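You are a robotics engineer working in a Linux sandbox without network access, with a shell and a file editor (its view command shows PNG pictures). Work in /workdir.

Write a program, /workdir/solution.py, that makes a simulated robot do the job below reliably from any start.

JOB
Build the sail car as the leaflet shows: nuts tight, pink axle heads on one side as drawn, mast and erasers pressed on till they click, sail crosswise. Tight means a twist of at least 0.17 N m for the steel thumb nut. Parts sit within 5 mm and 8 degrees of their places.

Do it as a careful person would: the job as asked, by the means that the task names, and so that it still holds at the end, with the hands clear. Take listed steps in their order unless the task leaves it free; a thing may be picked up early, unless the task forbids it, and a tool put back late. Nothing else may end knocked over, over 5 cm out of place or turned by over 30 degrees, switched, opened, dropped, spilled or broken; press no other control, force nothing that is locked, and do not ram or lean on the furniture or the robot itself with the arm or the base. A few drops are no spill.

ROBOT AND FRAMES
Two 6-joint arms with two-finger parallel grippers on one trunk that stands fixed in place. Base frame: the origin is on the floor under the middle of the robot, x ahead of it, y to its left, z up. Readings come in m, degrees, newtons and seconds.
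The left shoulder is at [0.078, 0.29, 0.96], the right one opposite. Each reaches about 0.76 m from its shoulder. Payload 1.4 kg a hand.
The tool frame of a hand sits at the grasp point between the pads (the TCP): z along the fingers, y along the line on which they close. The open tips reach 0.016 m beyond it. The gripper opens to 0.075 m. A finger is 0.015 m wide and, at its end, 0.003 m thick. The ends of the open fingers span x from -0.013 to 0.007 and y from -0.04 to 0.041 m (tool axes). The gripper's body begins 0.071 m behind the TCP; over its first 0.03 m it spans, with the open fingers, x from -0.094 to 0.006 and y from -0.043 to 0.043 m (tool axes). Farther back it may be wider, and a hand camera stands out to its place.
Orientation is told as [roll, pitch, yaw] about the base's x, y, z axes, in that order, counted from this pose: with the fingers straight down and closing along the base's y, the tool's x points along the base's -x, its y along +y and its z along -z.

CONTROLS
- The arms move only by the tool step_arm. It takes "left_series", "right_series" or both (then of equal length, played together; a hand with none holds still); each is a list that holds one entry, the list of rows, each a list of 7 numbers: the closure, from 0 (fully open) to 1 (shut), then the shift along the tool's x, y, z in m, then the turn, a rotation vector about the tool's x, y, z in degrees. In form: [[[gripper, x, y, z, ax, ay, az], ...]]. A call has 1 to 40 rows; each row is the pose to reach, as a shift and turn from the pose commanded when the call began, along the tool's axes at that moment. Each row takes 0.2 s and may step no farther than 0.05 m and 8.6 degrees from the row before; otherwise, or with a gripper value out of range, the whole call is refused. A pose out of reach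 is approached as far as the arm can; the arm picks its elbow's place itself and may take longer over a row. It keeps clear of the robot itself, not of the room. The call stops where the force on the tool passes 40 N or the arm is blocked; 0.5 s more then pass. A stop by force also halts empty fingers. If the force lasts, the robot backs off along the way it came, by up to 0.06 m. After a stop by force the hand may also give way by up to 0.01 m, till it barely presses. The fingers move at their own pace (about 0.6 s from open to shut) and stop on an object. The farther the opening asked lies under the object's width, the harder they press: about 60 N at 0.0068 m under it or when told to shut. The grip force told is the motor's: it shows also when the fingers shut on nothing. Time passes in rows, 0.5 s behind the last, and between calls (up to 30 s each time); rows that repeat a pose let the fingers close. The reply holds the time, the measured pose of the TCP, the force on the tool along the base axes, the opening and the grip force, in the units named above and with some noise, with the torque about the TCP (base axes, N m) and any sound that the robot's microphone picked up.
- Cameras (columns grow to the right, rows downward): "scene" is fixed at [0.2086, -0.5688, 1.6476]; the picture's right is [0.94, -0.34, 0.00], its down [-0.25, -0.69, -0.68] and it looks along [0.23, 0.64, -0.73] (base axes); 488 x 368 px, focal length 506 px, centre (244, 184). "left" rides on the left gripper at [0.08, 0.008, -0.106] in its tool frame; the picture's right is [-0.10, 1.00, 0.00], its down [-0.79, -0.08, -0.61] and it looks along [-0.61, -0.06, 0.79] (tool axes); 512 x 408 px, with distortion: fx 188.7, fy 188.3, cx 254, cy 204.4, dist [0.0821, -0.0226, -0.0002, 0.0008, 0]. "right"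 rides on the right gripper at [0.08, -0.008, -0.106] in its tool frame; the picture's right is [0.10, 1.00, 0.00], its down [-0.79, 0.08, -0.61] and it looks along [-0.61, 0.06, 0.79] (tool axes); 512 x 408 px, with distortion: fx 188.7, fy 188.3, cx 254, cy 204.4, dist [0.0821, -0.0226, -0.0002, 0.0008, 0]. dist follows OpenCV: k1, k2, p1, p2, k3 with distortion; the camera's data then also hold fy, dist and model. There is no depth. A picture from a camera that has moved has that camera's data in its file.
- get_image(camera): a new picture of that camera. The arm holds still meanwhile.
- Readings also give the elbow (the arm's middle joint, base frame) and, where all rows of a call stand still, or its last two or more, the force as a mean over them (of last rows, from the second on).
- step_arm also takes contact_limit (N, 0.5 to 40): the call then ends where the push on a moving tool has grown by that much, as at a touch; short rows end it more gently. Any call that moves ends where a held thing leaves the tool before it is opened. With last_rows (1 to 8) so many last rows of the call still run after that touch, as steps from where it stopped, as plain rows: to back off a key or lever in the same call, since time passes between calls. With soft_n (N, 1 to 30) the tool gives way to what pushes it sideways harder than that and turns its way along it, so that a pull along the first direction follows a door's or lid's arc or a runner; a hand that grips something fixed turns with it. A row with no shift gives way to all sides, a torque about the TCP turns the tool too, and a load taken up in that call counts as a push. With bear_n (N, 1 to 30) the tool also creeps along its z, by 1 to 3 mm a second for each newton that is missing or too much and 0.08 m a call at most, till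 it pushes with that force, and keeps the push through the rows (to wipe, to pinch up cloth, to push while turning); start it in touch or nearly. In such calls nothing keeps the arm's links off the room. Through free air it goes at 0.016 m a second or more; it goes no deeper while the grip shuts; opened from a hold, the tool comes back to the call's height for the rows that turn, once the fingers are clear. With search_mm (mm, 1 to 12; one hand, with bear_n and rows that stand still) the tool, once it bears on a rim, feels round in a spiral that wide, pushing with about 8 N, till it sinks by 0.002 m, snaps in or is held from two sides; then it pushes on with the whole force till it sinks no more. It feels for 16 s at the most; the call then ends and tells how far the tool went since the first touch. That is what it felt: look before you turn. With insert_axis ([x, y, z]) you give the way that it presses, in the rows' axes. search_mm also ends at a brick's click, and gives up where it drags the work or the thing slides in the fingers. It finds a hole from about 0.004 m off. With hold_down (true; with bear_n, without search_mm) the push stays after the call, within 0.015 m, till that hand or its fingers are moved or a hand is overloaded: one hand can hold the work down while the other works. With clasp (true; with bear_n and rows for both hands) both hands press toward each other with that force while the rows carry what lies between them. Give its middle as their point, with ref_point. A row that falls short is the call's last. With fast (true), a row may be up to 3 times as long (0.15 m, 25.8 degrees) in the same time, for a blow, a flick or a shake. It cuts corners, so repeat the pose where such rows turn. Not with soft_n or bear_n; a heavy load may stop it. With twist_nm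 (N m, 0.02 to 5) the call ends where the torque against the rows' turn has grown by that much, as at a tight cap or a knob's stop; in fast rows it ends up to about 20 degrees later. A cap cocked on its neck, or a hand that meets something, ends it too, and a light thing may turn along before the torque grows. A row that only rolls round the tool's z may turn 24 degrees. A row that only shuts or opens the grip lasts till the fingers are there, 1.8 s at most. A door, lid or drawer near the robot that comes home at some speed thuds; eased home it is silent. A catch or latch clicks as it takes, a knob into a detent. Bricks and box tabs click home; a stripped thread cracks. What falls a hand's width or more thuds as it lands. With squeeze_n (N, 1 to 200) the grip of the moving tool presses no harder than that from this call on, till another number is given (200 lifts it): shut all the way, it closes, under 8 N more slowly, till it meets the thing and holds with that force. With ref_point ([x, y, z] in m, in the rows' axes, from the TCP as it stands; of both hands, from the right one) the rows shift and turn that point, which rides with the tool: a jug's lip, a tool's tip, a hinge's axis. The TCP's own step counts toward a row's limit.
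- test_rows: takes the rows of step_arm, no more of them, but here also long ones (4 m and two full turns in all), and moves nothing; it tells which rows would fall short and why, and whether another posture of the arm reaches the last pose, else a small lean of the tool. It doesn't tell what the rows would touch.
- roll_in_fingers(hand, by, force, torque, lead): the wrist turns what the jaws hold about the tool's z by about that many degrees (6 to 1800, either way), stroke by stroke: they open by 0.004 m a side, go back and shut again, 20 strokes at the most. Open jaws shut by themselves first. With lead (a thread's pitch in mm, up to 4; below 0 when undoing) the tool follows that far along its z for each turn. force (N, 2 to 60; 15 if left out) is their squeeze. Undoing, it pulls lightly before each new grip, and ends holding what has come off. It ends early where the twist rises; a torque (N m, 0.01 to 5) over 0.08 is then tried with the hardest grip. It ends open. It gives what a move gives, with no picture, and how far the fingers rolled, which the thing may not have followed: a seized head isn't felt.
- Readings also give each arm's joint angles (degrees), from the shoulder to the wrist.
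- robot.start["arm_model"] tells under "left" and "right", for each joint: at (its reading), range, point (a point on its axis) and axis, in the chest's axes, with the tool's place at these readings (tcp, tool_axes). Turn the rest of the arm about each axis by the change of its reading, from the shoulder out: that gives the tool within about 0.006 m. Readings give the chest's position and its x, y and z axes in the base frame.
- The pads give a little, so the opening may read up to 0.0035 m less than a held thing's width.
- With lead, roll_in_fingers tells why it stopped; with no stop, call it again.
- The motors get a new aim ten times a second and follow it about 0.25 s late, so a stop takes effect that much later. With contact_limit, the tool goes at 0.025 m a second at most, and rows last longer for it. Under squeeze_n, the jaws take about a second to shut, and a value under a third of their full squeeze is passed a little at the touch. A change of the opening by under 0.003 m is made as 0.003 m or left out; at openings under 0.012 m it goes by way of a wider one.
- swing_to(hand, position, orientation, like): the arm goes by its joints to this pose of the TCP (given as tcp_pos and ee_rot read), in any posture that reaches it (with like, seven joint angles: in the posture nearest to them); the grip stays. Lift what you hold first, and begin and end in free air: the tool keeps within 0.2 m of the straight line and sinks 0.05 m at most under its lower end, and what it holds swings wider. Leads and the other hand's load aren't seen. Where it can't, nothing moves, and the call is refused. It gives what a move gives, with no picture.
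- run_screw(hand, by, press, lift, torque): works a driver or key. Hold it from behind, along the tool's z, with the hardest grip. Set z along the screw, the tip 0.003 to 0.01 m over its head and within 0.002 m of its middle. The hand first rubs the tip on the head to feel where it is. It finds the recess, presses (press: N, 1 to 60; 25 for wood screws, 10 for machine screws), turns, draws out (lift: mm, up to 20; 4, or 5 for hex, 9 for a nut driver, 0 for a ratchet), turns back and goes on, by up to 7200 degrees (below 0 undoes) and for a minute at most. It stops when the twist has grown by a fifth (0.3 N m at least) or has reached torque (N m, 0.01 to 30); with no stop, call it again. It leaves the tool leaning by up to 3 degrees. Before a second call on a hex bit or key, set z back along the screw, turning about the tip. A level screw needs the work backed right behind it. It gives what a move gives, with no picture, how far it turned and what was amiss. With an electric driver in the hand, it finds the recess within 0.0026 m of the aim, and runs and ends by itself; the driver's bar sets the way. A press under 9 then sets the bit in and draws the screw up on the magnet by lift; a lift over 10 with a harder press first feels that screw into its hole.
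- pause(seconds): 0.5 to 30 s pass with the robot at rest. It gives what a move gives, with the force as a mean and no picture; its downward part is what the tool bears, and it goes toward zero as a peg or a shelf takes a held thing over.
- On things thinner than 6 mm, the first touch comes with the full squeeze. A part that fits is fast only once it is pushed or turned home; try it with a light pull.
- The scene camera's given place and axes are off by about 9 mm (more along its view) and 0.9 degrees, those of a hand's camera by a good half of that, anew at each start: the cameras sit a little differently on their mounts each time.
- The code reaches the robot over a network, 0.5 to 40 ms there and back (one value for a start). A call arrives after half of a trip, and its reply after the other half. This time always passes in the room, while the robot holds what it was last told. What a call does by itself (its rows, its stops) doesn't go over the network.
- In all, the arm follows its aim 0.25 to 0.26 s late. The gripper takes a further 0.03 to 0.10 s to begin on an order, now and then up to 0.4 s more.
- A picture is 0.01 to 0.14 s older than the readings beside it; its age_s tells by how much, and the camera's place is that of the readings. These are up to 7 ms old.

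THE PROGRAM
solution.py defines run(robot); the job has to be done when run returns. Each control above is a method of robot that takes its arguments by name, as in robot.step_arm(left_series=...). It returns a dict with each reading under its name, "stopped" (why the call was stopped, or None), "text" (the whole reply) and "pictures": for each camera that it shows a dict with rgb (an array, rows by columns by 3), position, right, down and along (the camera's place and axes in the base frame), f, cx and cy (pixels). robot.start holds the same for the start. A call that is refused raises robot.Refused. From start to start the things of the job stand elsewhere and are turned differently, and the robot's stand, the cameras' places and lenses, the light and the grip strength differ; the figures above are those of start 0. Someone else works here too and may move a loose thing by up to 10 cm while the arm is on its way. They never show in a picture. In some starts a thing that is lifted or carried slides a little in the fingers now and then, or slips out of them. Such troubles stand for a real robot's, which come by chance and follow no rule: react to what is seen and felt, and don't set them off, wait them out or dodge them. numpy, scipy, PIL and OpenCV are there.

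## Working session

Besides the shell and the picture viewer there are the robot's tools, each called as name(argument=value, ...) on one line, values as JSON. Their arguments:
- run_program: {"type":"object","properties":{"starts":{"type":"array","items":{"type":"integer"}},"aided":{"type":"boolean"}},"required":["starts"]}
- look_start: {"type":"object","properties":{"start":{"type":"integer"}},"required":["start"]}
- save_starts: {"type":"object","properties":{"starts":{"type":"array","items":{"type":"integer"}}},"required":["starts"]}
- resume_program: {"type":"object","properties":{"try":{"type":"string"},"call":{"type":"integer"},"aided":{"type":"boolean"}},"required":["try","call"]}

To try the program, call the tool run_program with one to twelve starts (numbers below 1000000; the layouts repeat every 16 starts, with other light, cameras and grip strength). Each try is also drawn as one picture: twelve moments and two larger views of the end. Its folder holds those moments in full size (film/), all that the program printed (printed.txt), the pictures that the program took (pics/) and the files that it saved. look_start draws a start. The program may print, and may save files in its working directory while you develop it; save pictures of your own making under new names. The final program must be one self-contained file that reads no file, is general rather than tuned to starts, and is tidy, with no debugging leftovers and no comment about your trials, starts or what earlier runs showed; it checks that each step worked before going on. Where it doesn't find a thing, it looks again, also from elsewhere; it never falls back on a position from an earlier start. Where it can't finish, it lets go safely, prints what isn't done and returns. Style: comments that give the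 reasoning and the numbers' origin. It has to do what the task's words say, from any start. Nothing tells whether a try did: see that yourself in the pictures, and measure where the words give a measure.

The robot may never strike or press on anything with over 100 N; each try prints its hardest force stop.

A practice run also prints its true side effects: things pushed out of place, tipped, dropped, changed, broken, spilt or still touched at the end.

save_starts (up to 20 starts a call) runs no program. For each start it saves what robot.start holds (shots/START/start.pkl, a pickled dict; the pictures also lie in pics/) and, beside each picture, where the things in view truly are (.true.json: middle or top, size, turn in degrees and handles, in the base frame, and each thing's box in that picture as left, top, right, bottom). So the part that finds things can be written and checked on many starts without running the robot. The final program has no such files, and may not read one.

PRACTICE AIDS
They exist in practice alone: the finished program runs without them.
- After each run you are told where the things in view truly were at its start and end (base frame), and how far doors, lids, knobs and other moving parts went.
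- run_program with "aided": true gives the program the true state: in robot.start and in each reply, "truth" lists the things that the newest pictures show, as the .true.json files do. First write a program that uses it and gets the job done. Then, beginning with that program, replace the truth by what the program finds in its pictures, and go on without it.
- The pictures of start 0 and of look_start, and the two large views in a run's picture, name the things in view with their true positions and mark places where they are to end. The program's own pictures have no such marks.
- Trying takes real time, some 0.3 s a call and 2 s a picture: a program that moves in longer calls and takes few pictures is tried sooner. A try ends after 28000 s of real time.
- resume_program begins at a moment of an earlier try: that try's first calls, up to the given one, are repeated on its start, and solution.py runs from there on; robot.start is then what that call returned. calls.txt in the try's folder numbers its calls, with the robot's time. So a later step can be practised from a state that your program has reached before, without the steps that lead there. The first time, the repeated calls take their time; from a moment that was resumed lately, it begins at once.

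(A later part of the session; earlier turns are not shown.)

```bash
cd /workdir && cat src/i_build.py
```

```text
# ---------------------------------------------------------------------------------------------
# Putting parts together.
# ---------------------------------------------------------------------------------------------

def hinged(thing, point, shift, tilt):
    """The covariance of a thing that may be shifted a little and tilted about a point."""
    lever = np.eye(6)
    lever[:3, 3:] = np.radians(np.cross(np.eye(3), thing.centre - point)).T
    return lever @ spread(shift, shift, shift, tilt, tilt, tilt) @ lever.T


def sits(part, place):
    """Whether the part is well within the job's 5 mm and 8 degrees of its place."""
    miss = offset(part.nearest(place), part.T)
    return np.linalg.norm(miss[:3]) < 3.5 and np.linalg.norm(miss[3:5]) < 6


LEAN = 10.0     # degrees
# How far off a part may be that has been put in its place, and an axle in its groove.
PLACED, GROOVED = spread(1.3, 1.3, 1.3, 1.8, 1.8, 1.8), spread(0.4, 2.5, 0.3, 0.2, 1, 0.3)


class Fitting(Handling):

    def short_of(self, arm, place, way):
        return (place[:3, 3] - arm.load.p) @ way

    def asides(self, arm, way, size):
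        """Shifts across the way to try one after the other: none, then to and fro along the pads, then across them."""
        u = unit(np.cross(way, arm.T[:3, 1]))
        return [size * (a * u + b * np.cross(way, u)) for a, b in ((0, 0), (1, 0), (-1, 0), (0, 1), (0, -1), (2, 0), (-2, 0))]

    def enter(self, arm, place, way, rim, lead, tolerance):
        """
        Starts the load into or onto its mate. `rim` mm before its place it could be stopped by the mate's rim;
        its point `lead` comes first. It is tried lightly, and again a little aside, till it passes the rim.
        """
        for attempt, aside in enumerate([0 * Z] + self.asides(arm, way, 1.5 * tolerance)):
            if arm.engaged:
                return
            hover = shifted(place, aside - (rim + 2.5) * way)
            if attempt:
                self.glide(arm, self.tool_for(arm, shifted(hover, -2 * way)), 9, free=False)
                self.check_hold(arm, witness=attempt == 1)
            self.glide(arm, self.tool_for(arm, shifted(hover, -0.5 * way)), 9)
            self.home_in(arm, self.tool_for(arm, hover), apply(arm.hold, lead), tolerance, way, 4)
            self.glide(arm, self.tool_for(arm, shifted(hover, 9 * way)), 5, free=False)
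            arm.engaged = self.short_of(arm, place, way) < rim - 2.5
        if not arm.engaged:
            self.glide(arm, self.tool_for(arm, shifted(place, -(rim + 10) * way)), 9, free=False)
            raise Trouble('the %s does not go in' % arm.load.name)

    def feed(self, arm, place, way, stride, most):
        """
        Slides the load toward its place, and returns the mm left. A stride that is held up bends the soft arm
        aside; so strides are short, and a load that sticks is pushed straight on, with `most` N at the most.
        """
        left, force = self.short_of(arm, place, way), 0
        while left > 1.5 and force <= most:
            before, step = left, min(left + 2.5, 5 if force else stride)
            self.glide(arm, self.tool_for(arm, shifted(place, (step - left) * way)), 8, False, force * way)
            left = self.short_of(arm, place, way)
            force = force + 2 if before - left < step / 3 else max(force - 2 * (before - left > step), 0)
        return left

    def slide_home(self, arm, place, way, rim, stride, most, enough=2.0):
        """Feeds the load; where it catches, it is drawn back, though not off its mate, and tried a little aside."""
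        for attempt, aside in enumerate(self.asides(arm, way, 1.5)):
            left = self.feed(arm, shifted(place, aside), way, stride, most)
            if left < enough:
                return
            self.glide(arm, self.tool_for(arm, shifted(place, -min(left + 6 + 6 * attempt, rim - 4) * way)), 8, free=False)
        raise Trouble('the %s sticks on its way' % arm.load.name)

    def lean(self, pushes):
        """Plays rows of (place, force) for each arm: its load is taken to that place and pushes with that force."""
        series = {}
        for arm, rows in pushes.items():
            postures = [arm.flaws.joints(self.tool_for(arm, place)) for place, _ in rows]
            series[arm] = [q + arm.droop + arm.strain(q, force, arm.hold[:3, 3]) for q, (_, force) in zip(postures, rows)]
        self.send(series)

    def press(self, arm, place, way, backing=None):
        """
        Presses harder each time, till it clicks. backing: the place of the other hand's load, which pushes back
        2 N harder. A call ends as blocked if the tool is left 0.1 m short of its aim, or ever 0.2 m, and the
        soft arm needs up to 9 mm a newton: so each press eases off again within its call. Nor may one hand be
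        aimed closer than about 30 mm to the other.
        """
        pushers, lead = {arm: (place, way, 0)}, 190
        if backing is not None:
            pushers[self.other(arm)] = backing, -way, 2
            lead = np.linalg.norm(apply(self.left.T, TIP * Z) - apply(self.right.T, TIP * Z)) - 30
        most = min(lead / each.give(each.q, way, each.hold[:3, 3]) - more for each, (_, _, more) in pushers.items())
        for peak in np.minimum((15, 20, 25, 30), most):
            if arm.load.fast:
                return
            shares = np.r_[np.linspace(0, 1, int(peak / 2.5))[1:], np.ones(5), np.linspace(1, 0.05, int(peak / 2.5))]
            now = {each: shifted(T, -self.short_of(each, T, d) * d) for each, (T, d, _) in pushers.items()}
            self.lean({each: [(now[each], share * (peak + more) * d) for share in shares] for each, (_, d, more) in pushers.items()})

    def hook_in(self, part, seat, rim, foot, peg, way=None):
        """
        The mast in its hole and a nut on its stud have 0.5 mm of play, less than the arm can aim. But with the
        part leaning, the peg's edge dips into the hole from 3 mm off, and is centred as it is slid against the
        hole's side. Then the part is set upright. foot: its lowest point. peg: 1 if it is the peg, -1 if the hole.
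        """
        def at(toward, shift, up, lean):
            T = shifted(part.nearest(seat()) if self.holder(part) else seat(), shift + (rim + up) * Z)
            return turned(T, lean * np.cross(Z, toward), apply(T, foot))

        goals, mates = [], {self.chassis: CRADLED}
        for arm, side in itertools.product(self.arms, (1, -1)):
            toward = side * unit((seat()[:3, 3] - apply(arm.flaws.base, ROOT * [1, arm.side, 1])) * [1, 1, 0])
            goals.append(Stay(arm, part, [at(toward, 0, 8, LEAN), seat()], way))
        plan = self.bring(part, goals, mates)
        arm, toward = plan.arm, unit(plan.places[0][:3, 2] * [1, 1, 0])
        for attempt, aside in enumerate(np.outer((0, 0, 2, -2), np.cross(Z, toward))):
            start, slide = aside - 3 * peg * toward, peg * toward
            self.glide(arm, self.tool_for(arm, at(toward, start, 5, LEAN)), 9, free=not attempt)
            if attempt:
                self.check_hold(arm, mates, witness=attempt == 1)
            self.home_in(arm, self.tool_for(arm, at(toward, start, 3.5, LEAN)), apply(arm.hold, foot), 0.8, toward, 4)
            rows = [(at(toward, start, up, LEAN), 0 * Z) for up in (2, 0.5)] + [(at(toward, start, 0, LEAN), -2 * Z)] * 2
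            rows += [(at(toward, start + far * slide, -1, LEAN), 0.2 * far * slide - 2.5 * Z) for far in (1, 2, 3, 4, 5, 5.5, 5.5)]
            rows += [(at(toward, aside, -2, share * LEAN), share * slide - 3 * Z) for share in (0.8, 0.6, 0.4, 0.2, 0, 0)]
            self.lean({arm: rows})
            arm.engaged = self.short_of(arm, seat(), -Z) < rim - 3.5
            if arm.engaged:
                return arm
        self.glide(arm, shifted(arm.T, 10 * Z), 9, free=False)
        raise Trouble('the %s does not find its way in' % part.name)

    def confirm(self, arm, part, place, mates=None, doubt=PLACED):
        """Looks whether a part that has been let go sits in its place."""
        part.T, part.doubt = place, doubt
        seen = self.scan([arm], part, doubt, 9 * doubt, mates)[part]
        part.fitted = part.fast or bool(seen) and sits(part, place)
        if not seen:
            part.lose()
        if not part.fitted:
            raise Trouble('the %s has not stayed in its place' % part.name)


# ---------------------------------------------------------------------------------------------
# Screwing a nut down. The thread rises 1 mm a turn, and the nut has six turns to go.
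# ---------------------------------------------------------------------------------------------

NUT_SEAT = DECK_TOP + NUT_HEIGHT / 2        # the height of a seated nut's middle
NUT_OPEN, NUT_LIGHT = 36.0, 21.8            # openings: 6 mm clear on each side, and a squeeze of about 15 N
TIGHT, TIGHT_ENOUGH = 0.33, 0.25            # N m: the 0.17 asked for, with room for the joints' friction
LOOSE = 0.12                                # N m: friction alone shows as less than this


class Screwing(Fitting):

    def around(self, nut, pitch, yaws):
        """Tool poses with the nut's head in the middle of the pads and the fingertips clear of the deck."""
        R = spin(1, -pitch) @ DOWN
        T = pose(2 * Z - R @ [-1.5, 0, TIP - 7.5], R)
        T[2, 3] += max(0, DECK_TOP + 1.7 - nut.p[2] - apply(T, TIP_CORNERS * [1, 0, 1])[:, 2].min())
        return np.array([pose(nut.p, spin(2, yaw)) @ T for yaw in yaws])

    def best_stroke(self, nut):
        """The arm, the tool's pitch and the yaws (10 degrees apart, clockwise) of the longest easy stroke."""
        strokes, yaws = [], np.arange(720, 0, -10)
        for arm, pitch in itertools.product(self.arms, range(0, 41, 5)):
            cost, q = arm.unease(self.around(nut, pitch, yaws))
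            first = 0
            for i in range(1, len(yaws)):
                if cost[i] > 4 or cost[i - 1] > 4 or np.abs(q[i] - q[i - 1]).max() > 16:
                    first = i
                strokes.append((10 * (i - first) - 2 * pitch - 5 * cost[first:i + 1].mean(), arm, pitch, slice(first, i + 1)))
        checked = {}
        for _, arm, pitch, span in sorted(strokes, key=lambda stroke: -stroke[0]):
            if len(yaws[span]) < 6:
                break
            things = self.standing([nut, self.deck]) + self.other(arm).show(PARKED)
            for yaw, T in zip(yaws[span] % 360, self.around(nut, pitch, yaws[span])):
                if (arm, pitch, yaw) not in checked:
                    arm.show(arm.flaws.joints(T), T, NUT_OPEN)
                    checked[arm, pitch, yaw] = (clearance(arm.fingers, things, 3) >= 3
                                                and clearance([arm.palm] + arm.links, things, 15) >= 15)
                if not checked[arm, pitch, yaw]:
                    break
            else:
                for each in self.arms:
                    each.show()
                return arm, pitch, yaws[span]
        raise NoWay('no hand can turn the nut')

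    def sweep(self, arm, opening, poses, **options):
        """Gives the fingers two rows to get to the opening, and swings the tool through the poses."""
        arm.opening = opening
        corners = [arm.aim] + [arm.flaws.joints(T) + arm.droop for T in poses]
        self.send({arm: [arm.aim] * 2 + arm.paced(corners, 45, 22)}, fast=True, **options)

    def twist(self, arm, nut):
        """The clockwise twist on the nut, from how far the joints trail; each is in doubt by its friction."""
        J = jacobian(arm.flaws.bent(arm.q), arm.side, apply(inv(arm.T), nut.p)).T * np.r_[[0.001 * np.degrees(1)] * 3, [1] * 3]
        lag = arm.aim - arm.droop - arm.q
        lag[5] -= np.clip(lag[5], -FRICTION[5], FRICTION[5])
        doubt = np.radians([0.4, 0.4, 0.4, 0.3, 0.3, 0.1]) * STIFFNESS
        loads = spread(2, 2, 4, 0.1, 0.1, 1)        # what forces and torques the pads can pass on
        return -(loads @ J.T @ np.linalg.solve(J @ loads @ J.T + spread(*doubt), np.radians(lag) * STIFFNESS))[5]

    def tighten(self, arm, nut, pitch, yaw):
        """
        Turns on in small steps with the hardest grip, and returns the greatest twist. The pads slip on the steel
        till they bear on its corners, which are 30 degrees apart.
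        """
        poses, step = self.around(nut, pitch, yaw - np.arange(0, 46, 2.5)), 0
        self.sweep(arm, NUT_OPEN, poses[:1])
        self.home_in(arm, poses[0], apply(inv(poses[0]), nut.p), 0.8, tries=4)
        self.grip(arm, 0, 200)
        lead, most = arm.aim - arm.flaws.joints(poses[0]), 0
        while step < (len(poses) - 2 if most > LOOSE else 6) and most < TIGHT:
            step += 2 if most < 0.2 else 1
            T = poses[step]
            try:
                self.send({arm: [arm.flaws.joints(T) + lead]})
            except Slip:
                break
            if abs(apply(inv(arm.T), nut.p)[0] - apply(inv(T), nut.p)[0]) > 3 or arm.gap < 21:
                break       # the pads are rolling off
            most = max(most, self.twist(arm, nut))
        self.relax(arm)
        self.grip(arm, NUT_OPEN)
        return most

    def run_down(self, arm, nut, pitch, yaws):
        """
        Turns the nut with a light grip, four turns at the most, and tells whether it should be seated by now.
        The picture tells its height to half a turn. Too many turns do no harm: the grip just slips.
        """
        left, stroke = 360 * (nut.p[2] - NUT_SEAT + 1), yaws[0] - yaws[-1]
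        for _ in range(int(np.ceil(np.clip(left, 250, 1300) / stroke))):
            self.sweep(arm, NUT_OPEN, self.around(nut, pitch, self.way_back(arm, nut, pitch, yaws, 0)), squeeze_n=200.0)
            try:
                self.sweep(arm, NUT_LIGHT, self.around(nut, pitch, yaws))
            except Slip:
                return True
            nut.T = pose(nut.p - Z * np.clip(stroke / 360, 0, nut.p[2] - NUT_SEAT))
        self.grip(arm, NUT_OPEN)
        return left < 1500

    def screw_down(self, nut):
        arm, pitch, yaws = self.best_stroke(nut)
        middle, twists = len(yaws) // 2 - 2, []
        self.park(self.other(arm))
        arm.opening, start = NUT_OPEN, self.around(nut, pitch, yaws[:1])[0]
        self.travel(arm, backed_off(start, 25))
        for _ in range(10):
            if not self.look([arm], {nut: spread(0.4, 0.4, 1.5, 0.5, 0.5, 0.5)})[nut]:
                nut.lose()
                raise Trouble('the nut is not on its stud')
            nut.T = pose(nut.p)
            if (not twists or twists[-1] < LOOSE) and not self.run_down(arm, nut, pitch, yaws):
                continue
            self.sweep(arm, NUT_OPEN, self.around(nut, pitch, self.way_back(arm, nut, pitch, yaws, middle)))
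            twists.append(self.tighten(arm, nut, pitch, yaws[middle]))
            if twists[-1] > TIGHT or sum(twist > TIGHT_ENOUGH for twist in twists) > 1:
                break
        else:
            raise Trouble('the nut does not come tight')
        self.glide(arm, backed_off(arm.T, 35), 12)
        self.confirm(arm, nut, self.chassis.T @ pose((np.sign(nut.p[0]) * STUD_X, 0, NUT_SEAT)))
        nut.fast = True

    def way_back(self, arm, nut, pitch, yaws, to):
        """The stroke's yaws from the hand's present one to number `to`."""
        now = np.argmin([np.linalg.norm(turn_of(T @ inv(arm.T))) for T in self.around(nut, pitch, yaws)])
        return yaws[np.linspace(now, to, abs(to - now) + 1).round().astype(int)]


# ---------------------------------------------------------------------------------------------
# The leaflet's steps. The chassis (step 1) lies in its cradle.
# ---------------------------------------------------------------------------------------------

AXLE_HEIGHT = 26.2                                  # an axle lies in its groove, 11 mm high, under the deck
HEAD_END = 35 + 2 * HUB_HALF + HEAD_LENGTH          # chassis, left wheel and the axle's head lie against each other
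SOCKET = 27.0                                       # so deep a pencil's point goes into an eraser
MAST_FOOT = 17.0
FIRM = 35.0                                         # N; the pads hold about as much lengthwise as they squeeze
GOES = 6


class Building(Screwing):
    room_made = False

    def on_car(self, p, axis=Z):
        return self.chassis.T @ along(np.array(p, float), axis)

    def on_mast(self, height, yaw=0):
        """A pose on the mast, turned so far from the car's own heading."""
        return pose(self.mast.at(height), turn(swing(Z, self.mast.axis)) @ self.chassis.T[:3, :3] @ spin(2, yaw))

    def room_for(self, arm, T):
        """The room that an arm will take up with its tool in this pose."""
        things = [copy.copy(thing) for thing in arm.show(arm.flaws.joints(T), T) if thing is not arm.load]
        arm.show()
        return things

    def regrip(self, part, place, way, arms, reserved=()):
        """Takes a part where it sits on its mate, so as to move it to `place`. Returns the arm."""
        plan = self.match(None, [Stay(arm, part, [part.T, part.nearest(place)], way, 0, reserved) for arm in arms])
        if not plan:
            raise NoWay('no hand can take the %s where it sits' % part.name)
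        self.take(plan)
        plan.arm.engaged = True
        return plan.arm

    def begun(self, part, place, way, rim):
        """Whether an earlier go has left the part on its mate, past the rim."""
        if self.holder(part):
            return False
        self.seek(part)
        rest = place[:3, 3] - part.p
        return np.linalg.norm(np.cross(rest, way)) < 6 and rest @ way < rim - 2.5 and angle(part.axis, part.nearest(place)[:3, 2]) < 20

    def approach(self, part, seat, way, rim, lead, mates, pressed=False, arms=None, reserved=()):
        """Brings the part `lead` mm before the rim of its seat(). Returns the arm, and the seat as the part is held."""
        arms = arms or self.arms
        if self.begun(part, seat(), way, rim):
            arm = self.regrip(part, seat(), way if pressed else None, arms, reserved)
        else:
            route = [shifted(seat(), -(rim + lead) * way), seat()]
            arm = self.bring(part, [Stay(arm, part, route, way if pressed else None, 0, reserved) for arm in arms], mates).arm
        return arm, part.nearest(seat())

    def snap(self, arm, place, way, backing=None):
        """Slides an eraser onto its pencil and presses it home; with the pencil in it, it can be gripped harder."""
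        self.enter(arm, place, way, SOCKET, 0 * Z, 1.2)
        self.slide_home(arm, place, way, SOCKET, 8, 2, 8)
        self.grip(arm, 0, FIRM)
        self.press(arm, place, way, backing)

    def fit_deck(self):
        seat, rim = partial(self.on_car, (0, 0, DECK_TOP - 4)), STUD_TOP - CHASSIS_TOP
        arm, place = self.approach(self.deck, seat, -Z, rim, 6, {self.chassis: CRADLED})
        self.enter(arm, place, -Z, rim, 0 * Z, 0.8)
        self.slide_home(arm, place, -Z, rim, 16, 2)
        self.let_go(arm)
        self.confirm(arm, self.deck, place)

    def fit_nut(self, number):
        seat = partial(self.on_car, ((-STUD_X, STUD_X)[number], 0, NUT_SEAT + 6))
        if not any(nut.fast or self.holder(nut) for nut in self.nuts):
            self.nuts.sort(key=lambda nut: np.linalg.norm(nut.p - seat()[:3, 3]))
        nut = self.nuts[number]
        if not self.begun(nut, seat(), -Z, 6):
            arm = self.hook_in(nut, seat, 6, -NUT_HEIGHT / 2 * Z, -1)
            self.let_go(arm)
            self.confirm(arm, nut, nut.nearest(seat()))
        self.screw_down(nut)

    def make_room(self):
        """The mast's eraser is laid elsewhere if it lies where the car grows, or where that will keep the hands from it."""
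        cap, later = self.cap, [copy.copy(part) for part in (*self.wheels, self.mast, self.sail)]
        places = [along((x, y, WHEEL_RADIUS), Y) for x in (-AXLE_X, AXLE_X) for y in (-WHEEL_Y, WHEEL_Y)]
        for part, T in zip(later, places + [pose((MAST_X, 0, MAST_FOOT + z)) for z in (0, COLLAR_TOP)]):
            part.T = T
        top = self.on_car((MAST_X, 0, MAST_FOOT + MAST_LENGTH - SOCKET))
        goals = self.stays(cap, [shifted(top, (SOCKET + 10) * Z), top], -Z)
        if self.holder(cap):
            return self.put_down(self.holder(cap))
        if in_lanes(apply(cap.T, cap.wire)).any() or not self.match(self.lying(cap, cap.T, later), self.lying(cap, cap.T)):
            plan = self.detour(cap, goals, later=later)
            if plan:
                self.go_round(plan)
        self.room_made = True

    def fit_wheel(self, wheel, x, side):
        """
        The hub passes the chassis by 1.7 mm and the tyre its frame by 2.4 mm. So the wheel comes down farther out
        till the hub is beside the chassis, 8.5 mm over its place, and goes inward there, just above the frame.
        """
        def at(out, up):
            place = along((x, side * (WHEEL_Y + out), WHEEL_RADIUS + up), Y)
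            return wheel.nearest(place) if self.holder(wheel) else place

        wheel.fitted = not self.holder(wheel) and sits(wheel, at(0, 0))
        if wheel.fitted:
            return
        arm = self.bring(wheel, self.stays(wheel, [at(4, 22), at(0, 0)]), {}).arm
        self.glide(arm, self.tool_for(arm, at(4, 9)), 7, free=False)
        for out in (-0.3, 1.5, -2, 3, -4):
            self.glide(arm, self.tool_for(arm, at(out, 9)), 5, free=False)
            self.home_in(arm, self.tool_for(arm, at(out, 9)), arm.hold[:3, 3], 1.2, Z, 2)
            if self.feed(arm, at(out, 0), -Z, 12, 0) < 2.5:
                self.let_go(arm)
                return self.confirm(arm, wheel, wheel.nearest(at(0, 0)))
        self.glide(arm, self.tool_for(arm, at(2, 25)), 9, free=False)
        raise Trouble('the wheel does not go down into its frame')

    def fit_axle(self, axle, x, near, far):
        """A wheel that the axle drags along is cocked by its frame and locks on it; so the right hand holds the far one."""
        seat, rim = partial(self.on_car, (x, HEAD_END, AXLE_HEIGHT), -Y), AXLE_LENGTH - HEAD_LENGTH + 1.5
        hold = self.match(None, [Stay(self.right, far, [far.T])])
        reserved = self.room_for(self.right, hold.places[0] @ hold.grasp) if hold else []
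        arm, place = self.approach(axle, seat, -Y, rim, 12, {self.chassis: CRADLED}, False, [self.left], reserved)
        self.regrip(far, far.T, None, [self.right], self.room_for(arm, self.tool_for(arm, place)))
        if not arm.engaged:
            self.check_hold(arm, {near: spread(1, 1, 0.3, 1, 1, 1)}, witness=True)
        self.enter(arm, place, place[:3, 2], rim, AXLE_LENGTH * Z, 1.5)
        near.fast = far.fast = True
        self.slide_home(arm, place, place[:3, 2], rim, 15, 4, 3)
        self.let_go(self.right)
        self.park(self.right)
        self.let_go(arm)
        for wheel in (near, far):
            wheel.T = wheel.nearest(along((x, np.sign(wheel.p[1]) * (WHEEL_Y - 0.5), WHEEL_RADIUS), Y))
        self.confirm(arm, axle, place, doubt=GROOVED)

    def fit_hub(self, hub, axle, x):
        """The left hand holds the axle's head, and first pushes it home, so that the right wheel leaves room."""
        seat = partial(self.on_car, (x, HEAD_END - AXLE_LENGTH + SOCKET, AXLE_HEIGHT), -Y)
        arm, place = self.approach(hub, seat, Y, SOCKET, 14, {}, True, [self.right])
        self.regrip(axle, axle.T, -Y, [self.left], self.room_for(arm, self.tool_for(arm, place)))
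        self.lean({self.left: [(axle.T, -force * Y) for force in (2, 4, 6, 6, 6, 4, 2)]})
        self.snap(arm, place, Y, axle.T)
        axle.fast = hub.fast
        self.let_go(arm)
        self.let_go(self.left)
        self.confirm(self.left, axle, axle.nearest(self.on_car((x, HEAD_END, AXLE_HEIGHT), -Y)), doubt=GROOVED)
        self.confirm(arm, hub, place)

    def fit_mast(self):
        seat, rim = partial(self.on_car, (MAST_X, 0, MAST_FOOT)), CHASSIS_TOP - MAST_FOOT
        if self.begun(self.mast, seat(), -Z, rim):
            arm = self.regrip(self.mast, seat(), -Z, self.arms)
        else:
            arm = self.hook_in(self.mast, seat, rim, 0 * Z, 1, -Z)
        place = self.mast.nearest(seat())
        self.feed(arm, place, -Z, 8, 2)
        self.press(arm, place, -Z)
        self.let_go(arm)
        self.confirm(arm, self.mast, place)

    def fit_sail(self):
        """High over the mast the arms reach only straight ahead, so the sail may have to go on askew."""
        sail, rim, goals = self.sail, MAST_LENGTH - COLLAR_TOP, []
        if self.begun(sail, self.on_mast(COLLAR_TOP), -self.mast.axis, rim):
            yaw = offset(self.on_mast(0), sail.T)[5]
            arm, end = self.regrip(sail, self.on_mast(COLLAR_TOP, yaw), None, self.arms), sail.T
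            yaw = offset(self.on_mast(0), sail.T)[5]
        else:
            for yaw in range(-60, 61, 20):
                route = [self.on_mast(MAST_LENGTH + 12, yaw), self.on_mast(COLLAR_TOP, yaw)]
                goals += self.stays(sail, route, extra=6) + self.stays(sail, route + [self.on_mast(COLLAR_TOP)], extra=abs(yaw) / 60)
            plan = self.bring(sail, goals, {self.mast: hinged(self.mast, self.mast.p, 0.3, 0.5)})
            arm, yaw, end = plan.arm, offset(self.on_mast(0), plan.places[0])[5], plan.places[-1]
        self.enter(arm, self.on_mast(COLLAR_TOP, yaw), -self.mast.axis, rim, 0 * Z, 1.2)
        self.slide_home(arm, self.on_mast(COLLAR_TOP, yaw), -self.mast.axis, rim, 16, 2)
        self.swivel(arm, end)

    def swivel(self, arm, T):
        """Turns the sail on the mast till it stands as in pose T, and lets it go."""
        place = self.on_mast(COLLAR_TOP, offset(self.on_mast(0), T)[5])
        self.glide(arm, self.tool_for(arm, place), free=False)
        self.let_go(arm)
        self.confirm(arm, self.sail, place)

    def sail_askew(self):
        return (offset(self.on_mast(0), self.sail.T)[5] + 90) % 180 - 90

    def square_sail(self):
        yaw = self.sail_askew()
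        goals = [goal for end in (0, 180 * np.sign(yaw)) for goal in self.stays(
            self.sail, [self.on_mast(COLLAR_TOP, each) for each in np.linspace(yaw, end, 4)])]
        plan = self.match(self.stays(self.sail, [self.sail.T]), goals)
        if not plan:
            raise NoWay('no hand can turn the sail')
        self.take(plan)
        plan.arm.engaged = True
        self.swivel(plan.arm, plan.places[-1])

    def fit_cap(self):
        seat = partial(self.on_mast, MAST_LENGTH - SOCKET)
        arm, place = self.approach(self.cap, seat, -Z, SOCKET, 12, {self.mast: hinged(self.mast, self.mast.p, 0.3, 0.5)}, True)
        self.snap(arm, place, -self.mast.axis)
        self.let_go(arm)
        self.confirm(arm, self.cap, place, {self.sail: spread(0.5, 0.5, 0.5, 0.5, 0.5, 5)})

    def steps(self):
        """Each step's name, whether it is done, and how to do it."""
        ends = list(enumerate(((-AXLE_X, 'rear'), (AXLE_X, 'front'))))
        yield 'finding the kit', all(arm.flaws.fixes for arm in self.arms), self.survey
        yield 'the deck', self.deck.fitted, self.fit_deck
        for i, (_, end) in ends:
            yield 'the %s nut' % end, self.nuts[i].fast, partial(self.fit_nut, i)
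        yield 'making room', self.room_made, self.make_room
        for wheel, ((side, name), (_, (x, end))) in zip(self.wheels, itertools.product(((1, 'left'), (-1, 'right')), ends[::-1])):
            yield 'the %s %s wheel' % (name, end), wheel.fitted, partial(self.fit_wheel, wheel, x, side)
        for i, (x, end) in ends:
            yield 'the %s axle' % end, self.axles[i].fitted, partial(self.fit_axle, self.axles[i], x, *self.wheels[1 - i::2])
        for i, (x, end) in ends:
            yield 'the %s hub eraser' % end, self.hubs[1 - i].fast, partial(self.fit_hub, self.hubs[1 - i], self.axles[i], x)
        yield 'the mast', self.mast.fast, self.fit_mast
        yield 'the sail', self.sail.fitted, self.fit_sail
        yield 'the sail crosswise', self.sail.fitted and abs(self.sail_askew()) < 3.5, self.square_sail
        yield 'the mast eraser', self.cap.fast, self.fit_cap

    def undone(self):
        return [(name, step) for name, done, step in self.steps() if not done]

    def attempt(self, name, step, troubled, go):
        """One go at a step; after a trouble the hands are first got clear. Tells whether there is a new trouble."""
        try:
            if troubled:
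                self.recover(go % 3 == 2)
            # A part whose place isn't known may be in the way.
            for part in self.parts:
                if step != self.survey and not any(arm.load for arm in self.arms):
                    self.seek(part)
            step()
        except Trouble as trouble:
            print('At %s: %s.' % (name, trouble))
            for arm in self.arms:
                arm.shunned += [arm.q] * bool(np.abs(arm.q - PARKED).max() > 5)
            return True
        for arm in self.arms:
            arm.shunned = []
        return False

    def build(self):
        """Always does the first step that isn't done, so a part that has come out of its place is put back."""
        goes, troubled = collections.Counter(), False
        while self.undone():
            name, step = self.undone()[0]
            goes[name] += 1
            if goes[name] > GOES:
                break
            troubled = self.attempt(name, step, troubled, goes[name] - 1)
        for _ in range(3):
            try:
                self.recover(True)
                for arm in self.arms:
                    self.park(arm)
                break
            except Trouble as trouble:
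                print('While clearing away: %s.' % trouble)
        print('Not done: %s.' % ', '.join(name for name, _ in self.undone()) if self.undone() else 'The sail car is built.')


def run(robot):
    Building(robot).build()
```

```bash
cd /workdir && cat dev/mock.py dev/dbg.py dev/full.py dev/bench.py dev/lib.py dev/rec.py mk.sh
```

```text
"""Kinematic dry run: perfect arm, no pictures."""
exec(open('/workdir/dev/lib.py').read())
class R:
    class Refused(Exception): pass
    def __init__(s, n): s.start = pickle.load(open(f'/workdir/shots/{n}/start.pkl', 'rb'))
def true_pose(n, t, part):
    c = board_of(n, t['centre'])
    if part.name == 'nut':
        if t['tilt'] < 5 or t['tilt'] > 175:
            return along(c, -Z if n == 13 and c[2] < 0 else Z)
        return pose(c, spin(1, -t['tilt']))
    yaw = CAPYAW[n]; d = np.array([np.cos(np.radians(yaw)), np.sin(np.radians(yaw)), 0])
    if n == 13: d = unit(d - 0.35 * Z)
    return along(c - 18.5 * d, d)
CAPYAW = [169, -24, 65, -29, 159, 3, 20, 162, 158, 156, -32, -7, 90, 14, 121, 73]
class Mock(Building):
    t = 0
    def send(s, series, **o):
        s.t += 0.5 + 0.2 * max(map(len, series.values()))
        for arm, aims in series.items():
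            arm.aim = arm.q = aims[-1]
            arm.gap = max(arm.opening, s.width) if arm.opening < s.width else arm.opening
            arm.refresh()
    width = 0
    def look(s, arms, doubts=None): return {k: True for k in list(arms) + list(doubts or {})}
    def scan(s, arms, part, *a): return {part: 1}
    def survey(s): pass
    def seek(s, part): pass
    def press(s, arm, place, way, backing=None):
        if VERBOSE: print('    press mm/N', arm.give(arm.q, way, arm.hold[:3, 3]).round(1), backing is not None and s.left.give(s.left.q, way, s.left.hold[:3, 3]).round(1))
        arm.load.fast = True
    def lean(s, pushes):
        for arm, rows in pushes.items(): s.glide(arm, s.tool_for(arm, shifted(rows[-1][0], -4 * Z * (rows[-1][1][2] == -3))))
    def tighten(s, *a): return 0.4
    def best_stroke(s, nut):
        o = super().best_stroke(nut); s.width = 23.6; VERBOSE and print('    stroke', o[0].name, o[1], o[2][0] - o[2][-1]); return o
    def take(s, plan):
        s.width = plan.width
        p = plan.part
        if VERBOSE: print('    %s %s cost %.1f src z%s dst z%s at %s q%s' % (p.name, plan.arm.name, plan.cost, np.round((p.T @ plan.like @ plan.grasp)[:3, 2], 2), np.round((plan.places[-1] @ plan.grasp)[:3, 2], 2), np.round(plan.places[-1][:3, 3]), np.round(plan.arm.flaws.joints(plan.places[-1] @ plan.grasp))), 'g', np.round(plan.grasp[:3, 3]))
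        super().take(plan)
def mock(n):
    seed, n = n // 16 * (n + 1), n % 16; c = Mock(R(n))
    for a in c.arms:
        a.flaws.chest = inv(pose(np.r_[CENTRE[n], .751] * 1000)) @ a.chest; a.q = a.aim = PARKED
        if seed: a.flaws.x[:12] = FL[(2 * seed + (a.side > 0)) % len(FL)]
        a.refresh()
    for part, t in zip(c.nuts + [c.cap], truth(n, 'nut') + truth(n, 'orange')):
        part.T = true_pose(n, t, part); part.known = part.sure = True
    return c
VERBOSE = True
FL = pickle.load(open('/workdir/dev/flaws.pkl', 'rb'))
if __name__ == '__main__':
    only = sys.argv[2].split(',') if len(sys.argv) > 2 else None
    for n in eval(sys.argv[1]):
        c = mock(n); print('LAYOUT', n, n % 16, CENTRE[n % 16])
        for name, done, step in c.steps():
            if done: continue
            t0, s0 = time.process_time(), c.t
            VERBOSE = not only or any(w in name for w in only)
            try: step()
            except Trouble as t:
                print('  FAIL', name, t)
                for a in c.arms: a.load = None; a.q = a.aim = PARKED; a.refresh()
            if VERBOSE: print('  %s cpu %.1f sim %.0f' % (name, time.process_time() - t0, c.t - s0))
        print('total cpu %.0f sim %.0f' % (time.process_time(), c.t))

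def _overlay(view, things, wanted, z=2, hand=()):
    im = cv2.resize(view.rgb.astype(np.uint8), None, fx=z, fy=z, interpolation=cv2.INTER_CUBIC)
    e = edges_of(view, things, wanted, 3)
    for p in view.project(e.points):
        q = np.rint((p+0.5)*z-0.5).astype(int); im[q[1], q[0]] = (255, 0, 0)
    return im
_N = [0]
_F = open('dbg.txt', 'w', buffering=1)
def dbg(*a): print('#%d t%.0f c%.0f' % (calls(), next(l[2]['time_s'] for l in LOG[::-1] if 'time_s' in l[2]), time.process_time()), *a, file=_F)
def calls(): return len(LOG) - 1 + BASE[0]
BASE = [0]
def r1(v): return np.round(np.asarray(v, float), 1) + 0
def _note(self, fit, views, marks, doubts):
    _N[0] += 1; s = 'L%d' % _N[0]
    for arm, v in views.items():
        s += ' %s %.2f n%d x%s' % (arm.name[0], fit.share(marks, v), sum(len(e) for e in fit.sets if e.view is v), r1(fit.x[fit.block(v)]))
        if SAVE: cv2.imwrite('look%03d%s.jpg' % (_N[0], arm.name[0]), _overlay(v, fit.things, fit.wanted)[..., ::-1], [1, 90])
    for t in doubts: s += ' | %s %.2f n%d x%s p%s z%s' % (t.name, fit.share([t]), fit.weights([t]).sum(), r1(fit.x[fit.block(t)]), r1(t.p), np.round(t.axis, 2) + 0)
    dbg(s)
SAVE = True
Seeing.note = _note
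def _wrap(cls, name, after):
    f = getattr(cls, name)
    def g(self, *a, **k):
        o = f(self, *a, **k); after(self, o, *a, **k); return o
    setattr(cls, name, g)
_M = [0]
def _n2(self, part, score, level, share, merit, fresh): _M[0] = max(_M[0], merit)
Seeing.note2 = _n2
def _hunted(self, o, view, part):
    dbg('hunt', part.name, o, '%.2f' % _M[0], *((r1(part.centre), np.round(part.axis, 2), part.sure) if o else ())); _M[0] = 0
_wrap(Seeing, 'hunt', _hunted)
def _before(cls, name, before):
    f = getattr(cls, name)
    def g(self, *a, **k):
        before(self, *a, **k); return f(self, *a, **k)
    setattr(cls, name, g)
def _taking(self, o):
    dbg('TAKE', o.part.name, o.arm.name, 'cost %.1f' % o.cost, 'z src', np.round((o.part.T @ o.like @ o.grasp)[:3, 2], 2), 'dst', np.round((o.places[-1] @ o.grasp)[:3, 2], 2), 'at', r1(o.places[-1][:3, 3]), 'g', r1(o.grasp[:3, 3]), 'q', np.round(o.arm.flaws.joints(o.places[-1] @ o.grasp)))
_before(Handling, 'take', _taking)
def _called(self, o, control, **k):
    extra = [l for l in said(o) if 'joints allow' not in l and not l.startswith(('truth', 'stops so far'))]
    if extra: dbg('   said', extra)
_wrap(Moving, 'call', _called)
_wrap(Fitting, 'short_of', lambda self, o, arm, place, way: dbg('  short %s %.1f' % (arm.name[0], o), r1(arm.load.p - place[:3, 3]), r1(turn_of(arm.load.T @ inv(place))), 'lag', r1(arm.aim - arm.q), 'gap %.1f' % arm.gap))
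_wrap(Screwing, 'twist', lambda self, o, arm, nut: dbg('  twist %.2f' % o, 'lag', np.round(arm.aim - arm.q, 2), r1(apply(inv(arm.T), nut.p)), 'gap %.1f' % arm.gap))
_wrap(Screwing, 'sweep', lambda self, o, arm, opening, poses, **k: dbg('  sweep', opening, len(poses), r1(offset(poses[-1], arm.T)), 'gap %.1f' % arm.gap))
_wrap(Screwing, 'best_stroke', lambda self, o, nut: dbg('stroke', o[0].name, o[1], o[2][[0, -1]]))
_wrap(Fitting, 'press', lambda self, o, *a: dbg('pressed', a[0].load.fast))
def _ti(self, *a):
    Exception.__init__(self, *a); dbg('!!!', type(self).__name__, str(a[0])[:200], '<'.join(f.name for f in traceback.extract_stack()[-2:-8:-1]))
import traceback
Trouble.__init__ = _ti
_wrap(Moving, 'home_in', lambda self, o, arm, T, at, *a, **k: dbg('  home', r1(apply(arm.T, at) - apply(T, at)), r1(turn_of(arm.T @ inv(T)))))
_wrap(Moving, 'grip', lambda self, o, arm, *a, **k: dbg('  grip', arm.name, *a, 'gap %.1f' % arm.gap))

CENTRE={0:(.498,.095),2:(.498,.095),3:(.498,.095),12:(.498,.095),1:(.498,.045),7:(.498,.045),9:(.498,.045),10:(.498,.045),4:(.498,-.005),11:(.498,-.005),5:(.448,.045),6:(.448,.095),13:(.448,.095),15:(.448,.095),8:(.448,-.005),14:(.448,.145)}
import re
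def my_start():
    m = re.findall(r'start(\d+)', os.getcwd()); return int(m[-1]) if m else None
def tr(c, cameras, *names, near=None):
    """Aided runs only: logs the truth of the named things."""
    if not AIDED[0]: return
    seen = []
    for cam in cameras:
        for t in c.robot.get_image(camera=cam).get('truth', []):
            p = (np.array(t['centre']) - np.r_[CENTRE[my_start() % 16], .751]) * 1000
            s = '%s %s y%s t%s' % (t['name'].split()[-1], np.round(p).astype(int), t.get('yaw'), t.get('tilt'))
            if any(n in t['name'] for n in names) and s not in seen and (near is None or near(p)): seen.append(s)
    dbg('   TRUTH', ' | '.join(seen))
AIDED = [False]
_ARM = ('q', 'aim', 'droop', 'opening', 'mount', 'hold', 'width', 'engaged', 'cast')
_PART = ('T', 'known', 'sure', 'stored', 'doubt', 'fitted', 'fast')
def checkpoint(c, name, **extra):
    st = dict(call=calls(), chassis=c.chassis.T, parts=[{k: getattr(p, k) for k in _PART} for p in c.parts], extra=extra, lanes=c.room_made,
              arms=[dict({k: getattr(a, k, None) for k in _ARM}, flaws=dict(a.flaws.__dict__), load=c.parts.index(a.load) if a.load else None) for a in c.arms],
              start=START[0])
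    pickle.dump(st, open('cp_%s.pkl' % name, 'wb')); dbg('checkpoint', name)
START = [None]
def restore(cls, robot):
    """A fresh object, or, in a resumed try, the one of the checkpoint named in dev/resume.txt."""
    AIDED[0] = 'truth' in robot.start
    if robot.start['time_s'] < 0.5:
        START[0] = robot.start
        return cls(robot), None
    st = pickle.load(open('/workdir/' + [l for l in open('/workdir/dev/resume.txt').read().split() if 'start%d/' % my_start() in l][-1], 'rb'))
    now, robot.start = robot.start, st['start']; START[0] = st['start']; BASE[0] = st['call']
    c = cls(robot); c.chassis.T = st['chassis']; c.room_made = st.get('lanes', False)
    for p, d in zip(c.parts, st['parts']): p.__dict__.update(d)
    for a, d in zip(c.arms, st['arms']):
        a.flaws.__dict__.update(d.pop('flaws')); n = d.pop('load'); a.__dict__.update(d)
        a.load = None if n is None else c.parts[n]; q = a.q; a.take(now)
        if np.abs(q - a.q).max() > 0.3: print('resume: joints differ', a.q - q)
    return c, st['extra']
def said(reply=None):
    return [l for l in (reply or LOG[-1][2])['text'].splitlines() if not l.startswith(('left_', 'right_', 'chest', 'time_s'))]
# The whole job with checkpoints; JOBS may limit a start to the steps whose names hold one of the words.
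def run(robot):
    robot = Rec(robot)
    try:
        if JOBS.get(my_start()) == 'probe': return probe(robot)
        c, extra = restore(Building, robot)
        words, attempt, steps = JOBS.get(my_start()), c.attempt, c.steps
        c.steps = lambda: [(name, done or bool(i and words and not any(w in name for w in words)), step) for i, (name, done, step) in enumerate(steps())]
        def go(name, step, troubled, n):
            i = [s[0] for s in steps()].index(name)
            dbg('=== STEP', i, name, 'go', n)
            bad = attempt(name, step, troubled, n)
            tr(c, ['scene'], *[n for k, v in NAMES.items() if k in name for n in v])
            if not bad: checkpoint(c, '%d' % i, step=i)
            return bad
        c.attempt = go
        c.build()
        dbg('END')
    except Exception as e:
        dbg(traceback.format_exc()[-900:]); print('CRASHED', repr(e))
    finally:
        dump()
NAMES = {'deck': ['deck'], 'nut': ['nut'], 'room': ['orange'], 'wheel': ['wheel'], 'axle': ['axle', 'wheel'], 'hub': ['hub', 'axle'], 'the mast': ['mast', 'chassis'], 'sail': ['card']}
def _pt(self, o, arm, *a, **k): tr(self, [arm.name], arm.load.name.split()[0][:4], *['wheel'] * (arm.load.name == 'axle'), *['axle'] * ('hub' in arm.load.name), near=lambda p: abs(p[1]) < 170)
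_wrap(Fitting, 'press', _pt); _wrap(Fitting, 'feed', _pt)
def probe(robot):
    """Where does the robot refuse to go near its body? Rows in toward the chest, with random tool orientations."""
    c, out, rng = Building(robot), [], np.random.default_rng(0)
    for arm in c.arms: c.anchor(arm)
    for n in range(700):
        arm = c.arms[n % 2]
        while True:
            R = spin(2, rng.uniform(-120, 120)) @ spin(0, rng.normal() * 25) @ spin(1, -rng.uniform(-30, 80)) @ spin(2, rng.uniform(-110, 110)) @ DOWN
            y, z = arm.side * rng.uniform(-150, 400), rng.uniform(-215, -120)
            T = np.array([pose((x, y, z), R) for x in np.arange(450, 200, -10.0)])
            q, spare = solve_joints(T, arm.side)
            ok = (spare > 5) & (q > LOWEST - 5).all(1) & (q < HIGHEST + 5).all(1)
            if ok[:10].all(): break
        k = len(ok) if ok.all() else ok.argmin()
        aims = list(np.linspace(arm.aim, q[0], 9)[1:-1]) + list(q[:k])
        try: text = robot.test_rows(**{arm.name + '_series': [arm.rows(aims)]})['text']
        except robot.Refused as e: text = 'REFUSED ' + str(e)
        out.append((arm.side, np.array(aims), text))
    pickle.dump(out, open('probe.pkl', 'wb'))
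GOES = 4
CAR = ['deck', 'room', 'wheel', 'axle', 'hub']
TOP = ['deck', 'nut', 'mast', 'sail']
JOBS = {32: CAR, 33: CAR, 36: CAR, 37: CAR, 40: CAR, 46: CAR, 34: TOP, 38: TOP, 43: TOP, 45: TOP, 44: TOP, 35: 'probe'}
exec(open('/workdir/dev/lib.py').read())
def at_call(run, cp, n, log=None):
    """The state of a checkpoint with the arms as at call n, and the view taken by that call."""
    c = load_cp(f'runs/{run}/cp_{cp}.pkl'); log = log or pickle.load(open(f'/workdir/runs/{run}/log.pkl', 'rb'))
    last = next(o for name, k, o in log[n::-1] if name != 'get_image')
    for a in c.arms: a.take(last)
    name, k, o = log[n]; arm = c.left if k['camera'] == 'left' else c.right
    v = View(o['pictures'][arm.name]); v.T = arm.T @ arm.mount
    return c, arm, v, o.get('truth')
FITS = []
Seeing.note = lambda self, fit, *a: FITS.append(fit)
def zoom(fit, part, size=500, margin=12):
    v = fit.views[0]; e = fit.sets[0]; own = e.source == fit.things.index(part)
    px = fit.projector()(fit.x)[0] if False else v.project(e.points)
    lo, hi = px[own].min(0) - margin, px[own].max(0) + margin; z = size / (hi - lo).max()
    im = cv2.warpAffine(v.rgb, np.array([[z, 0, -z * lo[0]], [0, z, -z * lo[1]]]), (size, size), flags=cv2.INTER_CUBIC).clip(0, 255).astype(np.uint8)
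    for p, n, h, w in zip(px[own], e.normal[own], fit.hits[:len(e)][own], e.plain[own]):
        q = (p - lo) * z; cv2.circle(im, tuple(np.rint(q).astype(int)), 1 + int(3 * w), (0, 255, 0) if h else (255, 0, 0), -1)
    return im[..., ::-1]
import glob, pickle, sys, time
for _f in sorted(glob.glob('/workdir/src/[a-i]_*.py')): exec(compile(open(_f).read(), _f, 'exec'))
np.set_printoptions(precision=2, suppress=True, linewidth=170)
CENTRE={0:(.498,.095),2:(.498,.095),3:(.498,.095),12:(.498,.095),1:(.498,.045),7:(.498,.045),9:(.498,.045),10:(.498,.045),4:(.498,-.005),11:(.498,-.005),5:(.448,.045),6:(.448,.095),13:(.448,.095),15:(.448,.095),8:(.448,-.005),14:(.448,.145)}
import json
def truth(s, name):
    out=[]
    for cam in ('scene','left','right'):
        for t in json.load(open(f'/workdir/shots/{s%16}/pics/000_{cam}.true.json'))['things']:
            if name in t['name'] and not any(np.allclose(t['centre'],o['centre'],atol=0.002) for o in out): out.append(t)
    return out
def board_of(s, p): return (np.array(p)-np.r_[CENTRE[s%16],.751])*1000
def runviews(run):
    log=pickle.load(open(f'{run}/log.pkl','rb'))
    ps=[o['pictures'][k['camera']] for n,k,o in log if n=='get_image'][-4:]
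    out=[]
    for p,(n,T,A) in zip(ps,pickle.load(open(f'{run}/views.pkl','rb'))):
        v=View(p); v.T=T; out.append((n,v,A))
    return out
def load_cp(path, cls=None):
    st = pickle.load(open('/workdir/' + path, 'rb'))
    class R:
        class Refused(Exception): pass
        start = st['start']
    c = (cls or Building)(R()); c.chassis.T = st['chassis']
    for p, d in zip(c.parts, st['parts']): p.__dict__.update(d)
    for a, d in zip(c.arms, st['arms']):
        a.flaws.__dict__.update(d.pop('flaws')); n = d.pop('load'); a.__dict__.update(d)
        a.load = None if n is None else c.parts[n]; a.refresh()
    return c

import time, pickle, os, sys
np.set_printoptions(precision=2, suppress=True, linewidth=170)
LOG = []
class Rec:
    def __init__(s, robot): s.r = robot; s.start = robot.start; s.Refused = robot.Refused; LOG.append(('start', {}, robot.start))
    def __getattr__(s, n):
        f = getattr(s.r, n)
        def g(**k):
            o = f(**k); LOG.append((n, k, o)); return o
        return g
def dump(): pickle.dump(LOG, open('log.pkl', 'wb'))
#!/bin/bash
# usage: mk.sh [dev files...]  -> solution.py
cd /workdir; cat src/[a-i]_*.py dev/rec.py dev/dbg.py "$@" > solution.py; python -m py_compile solution.py
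```

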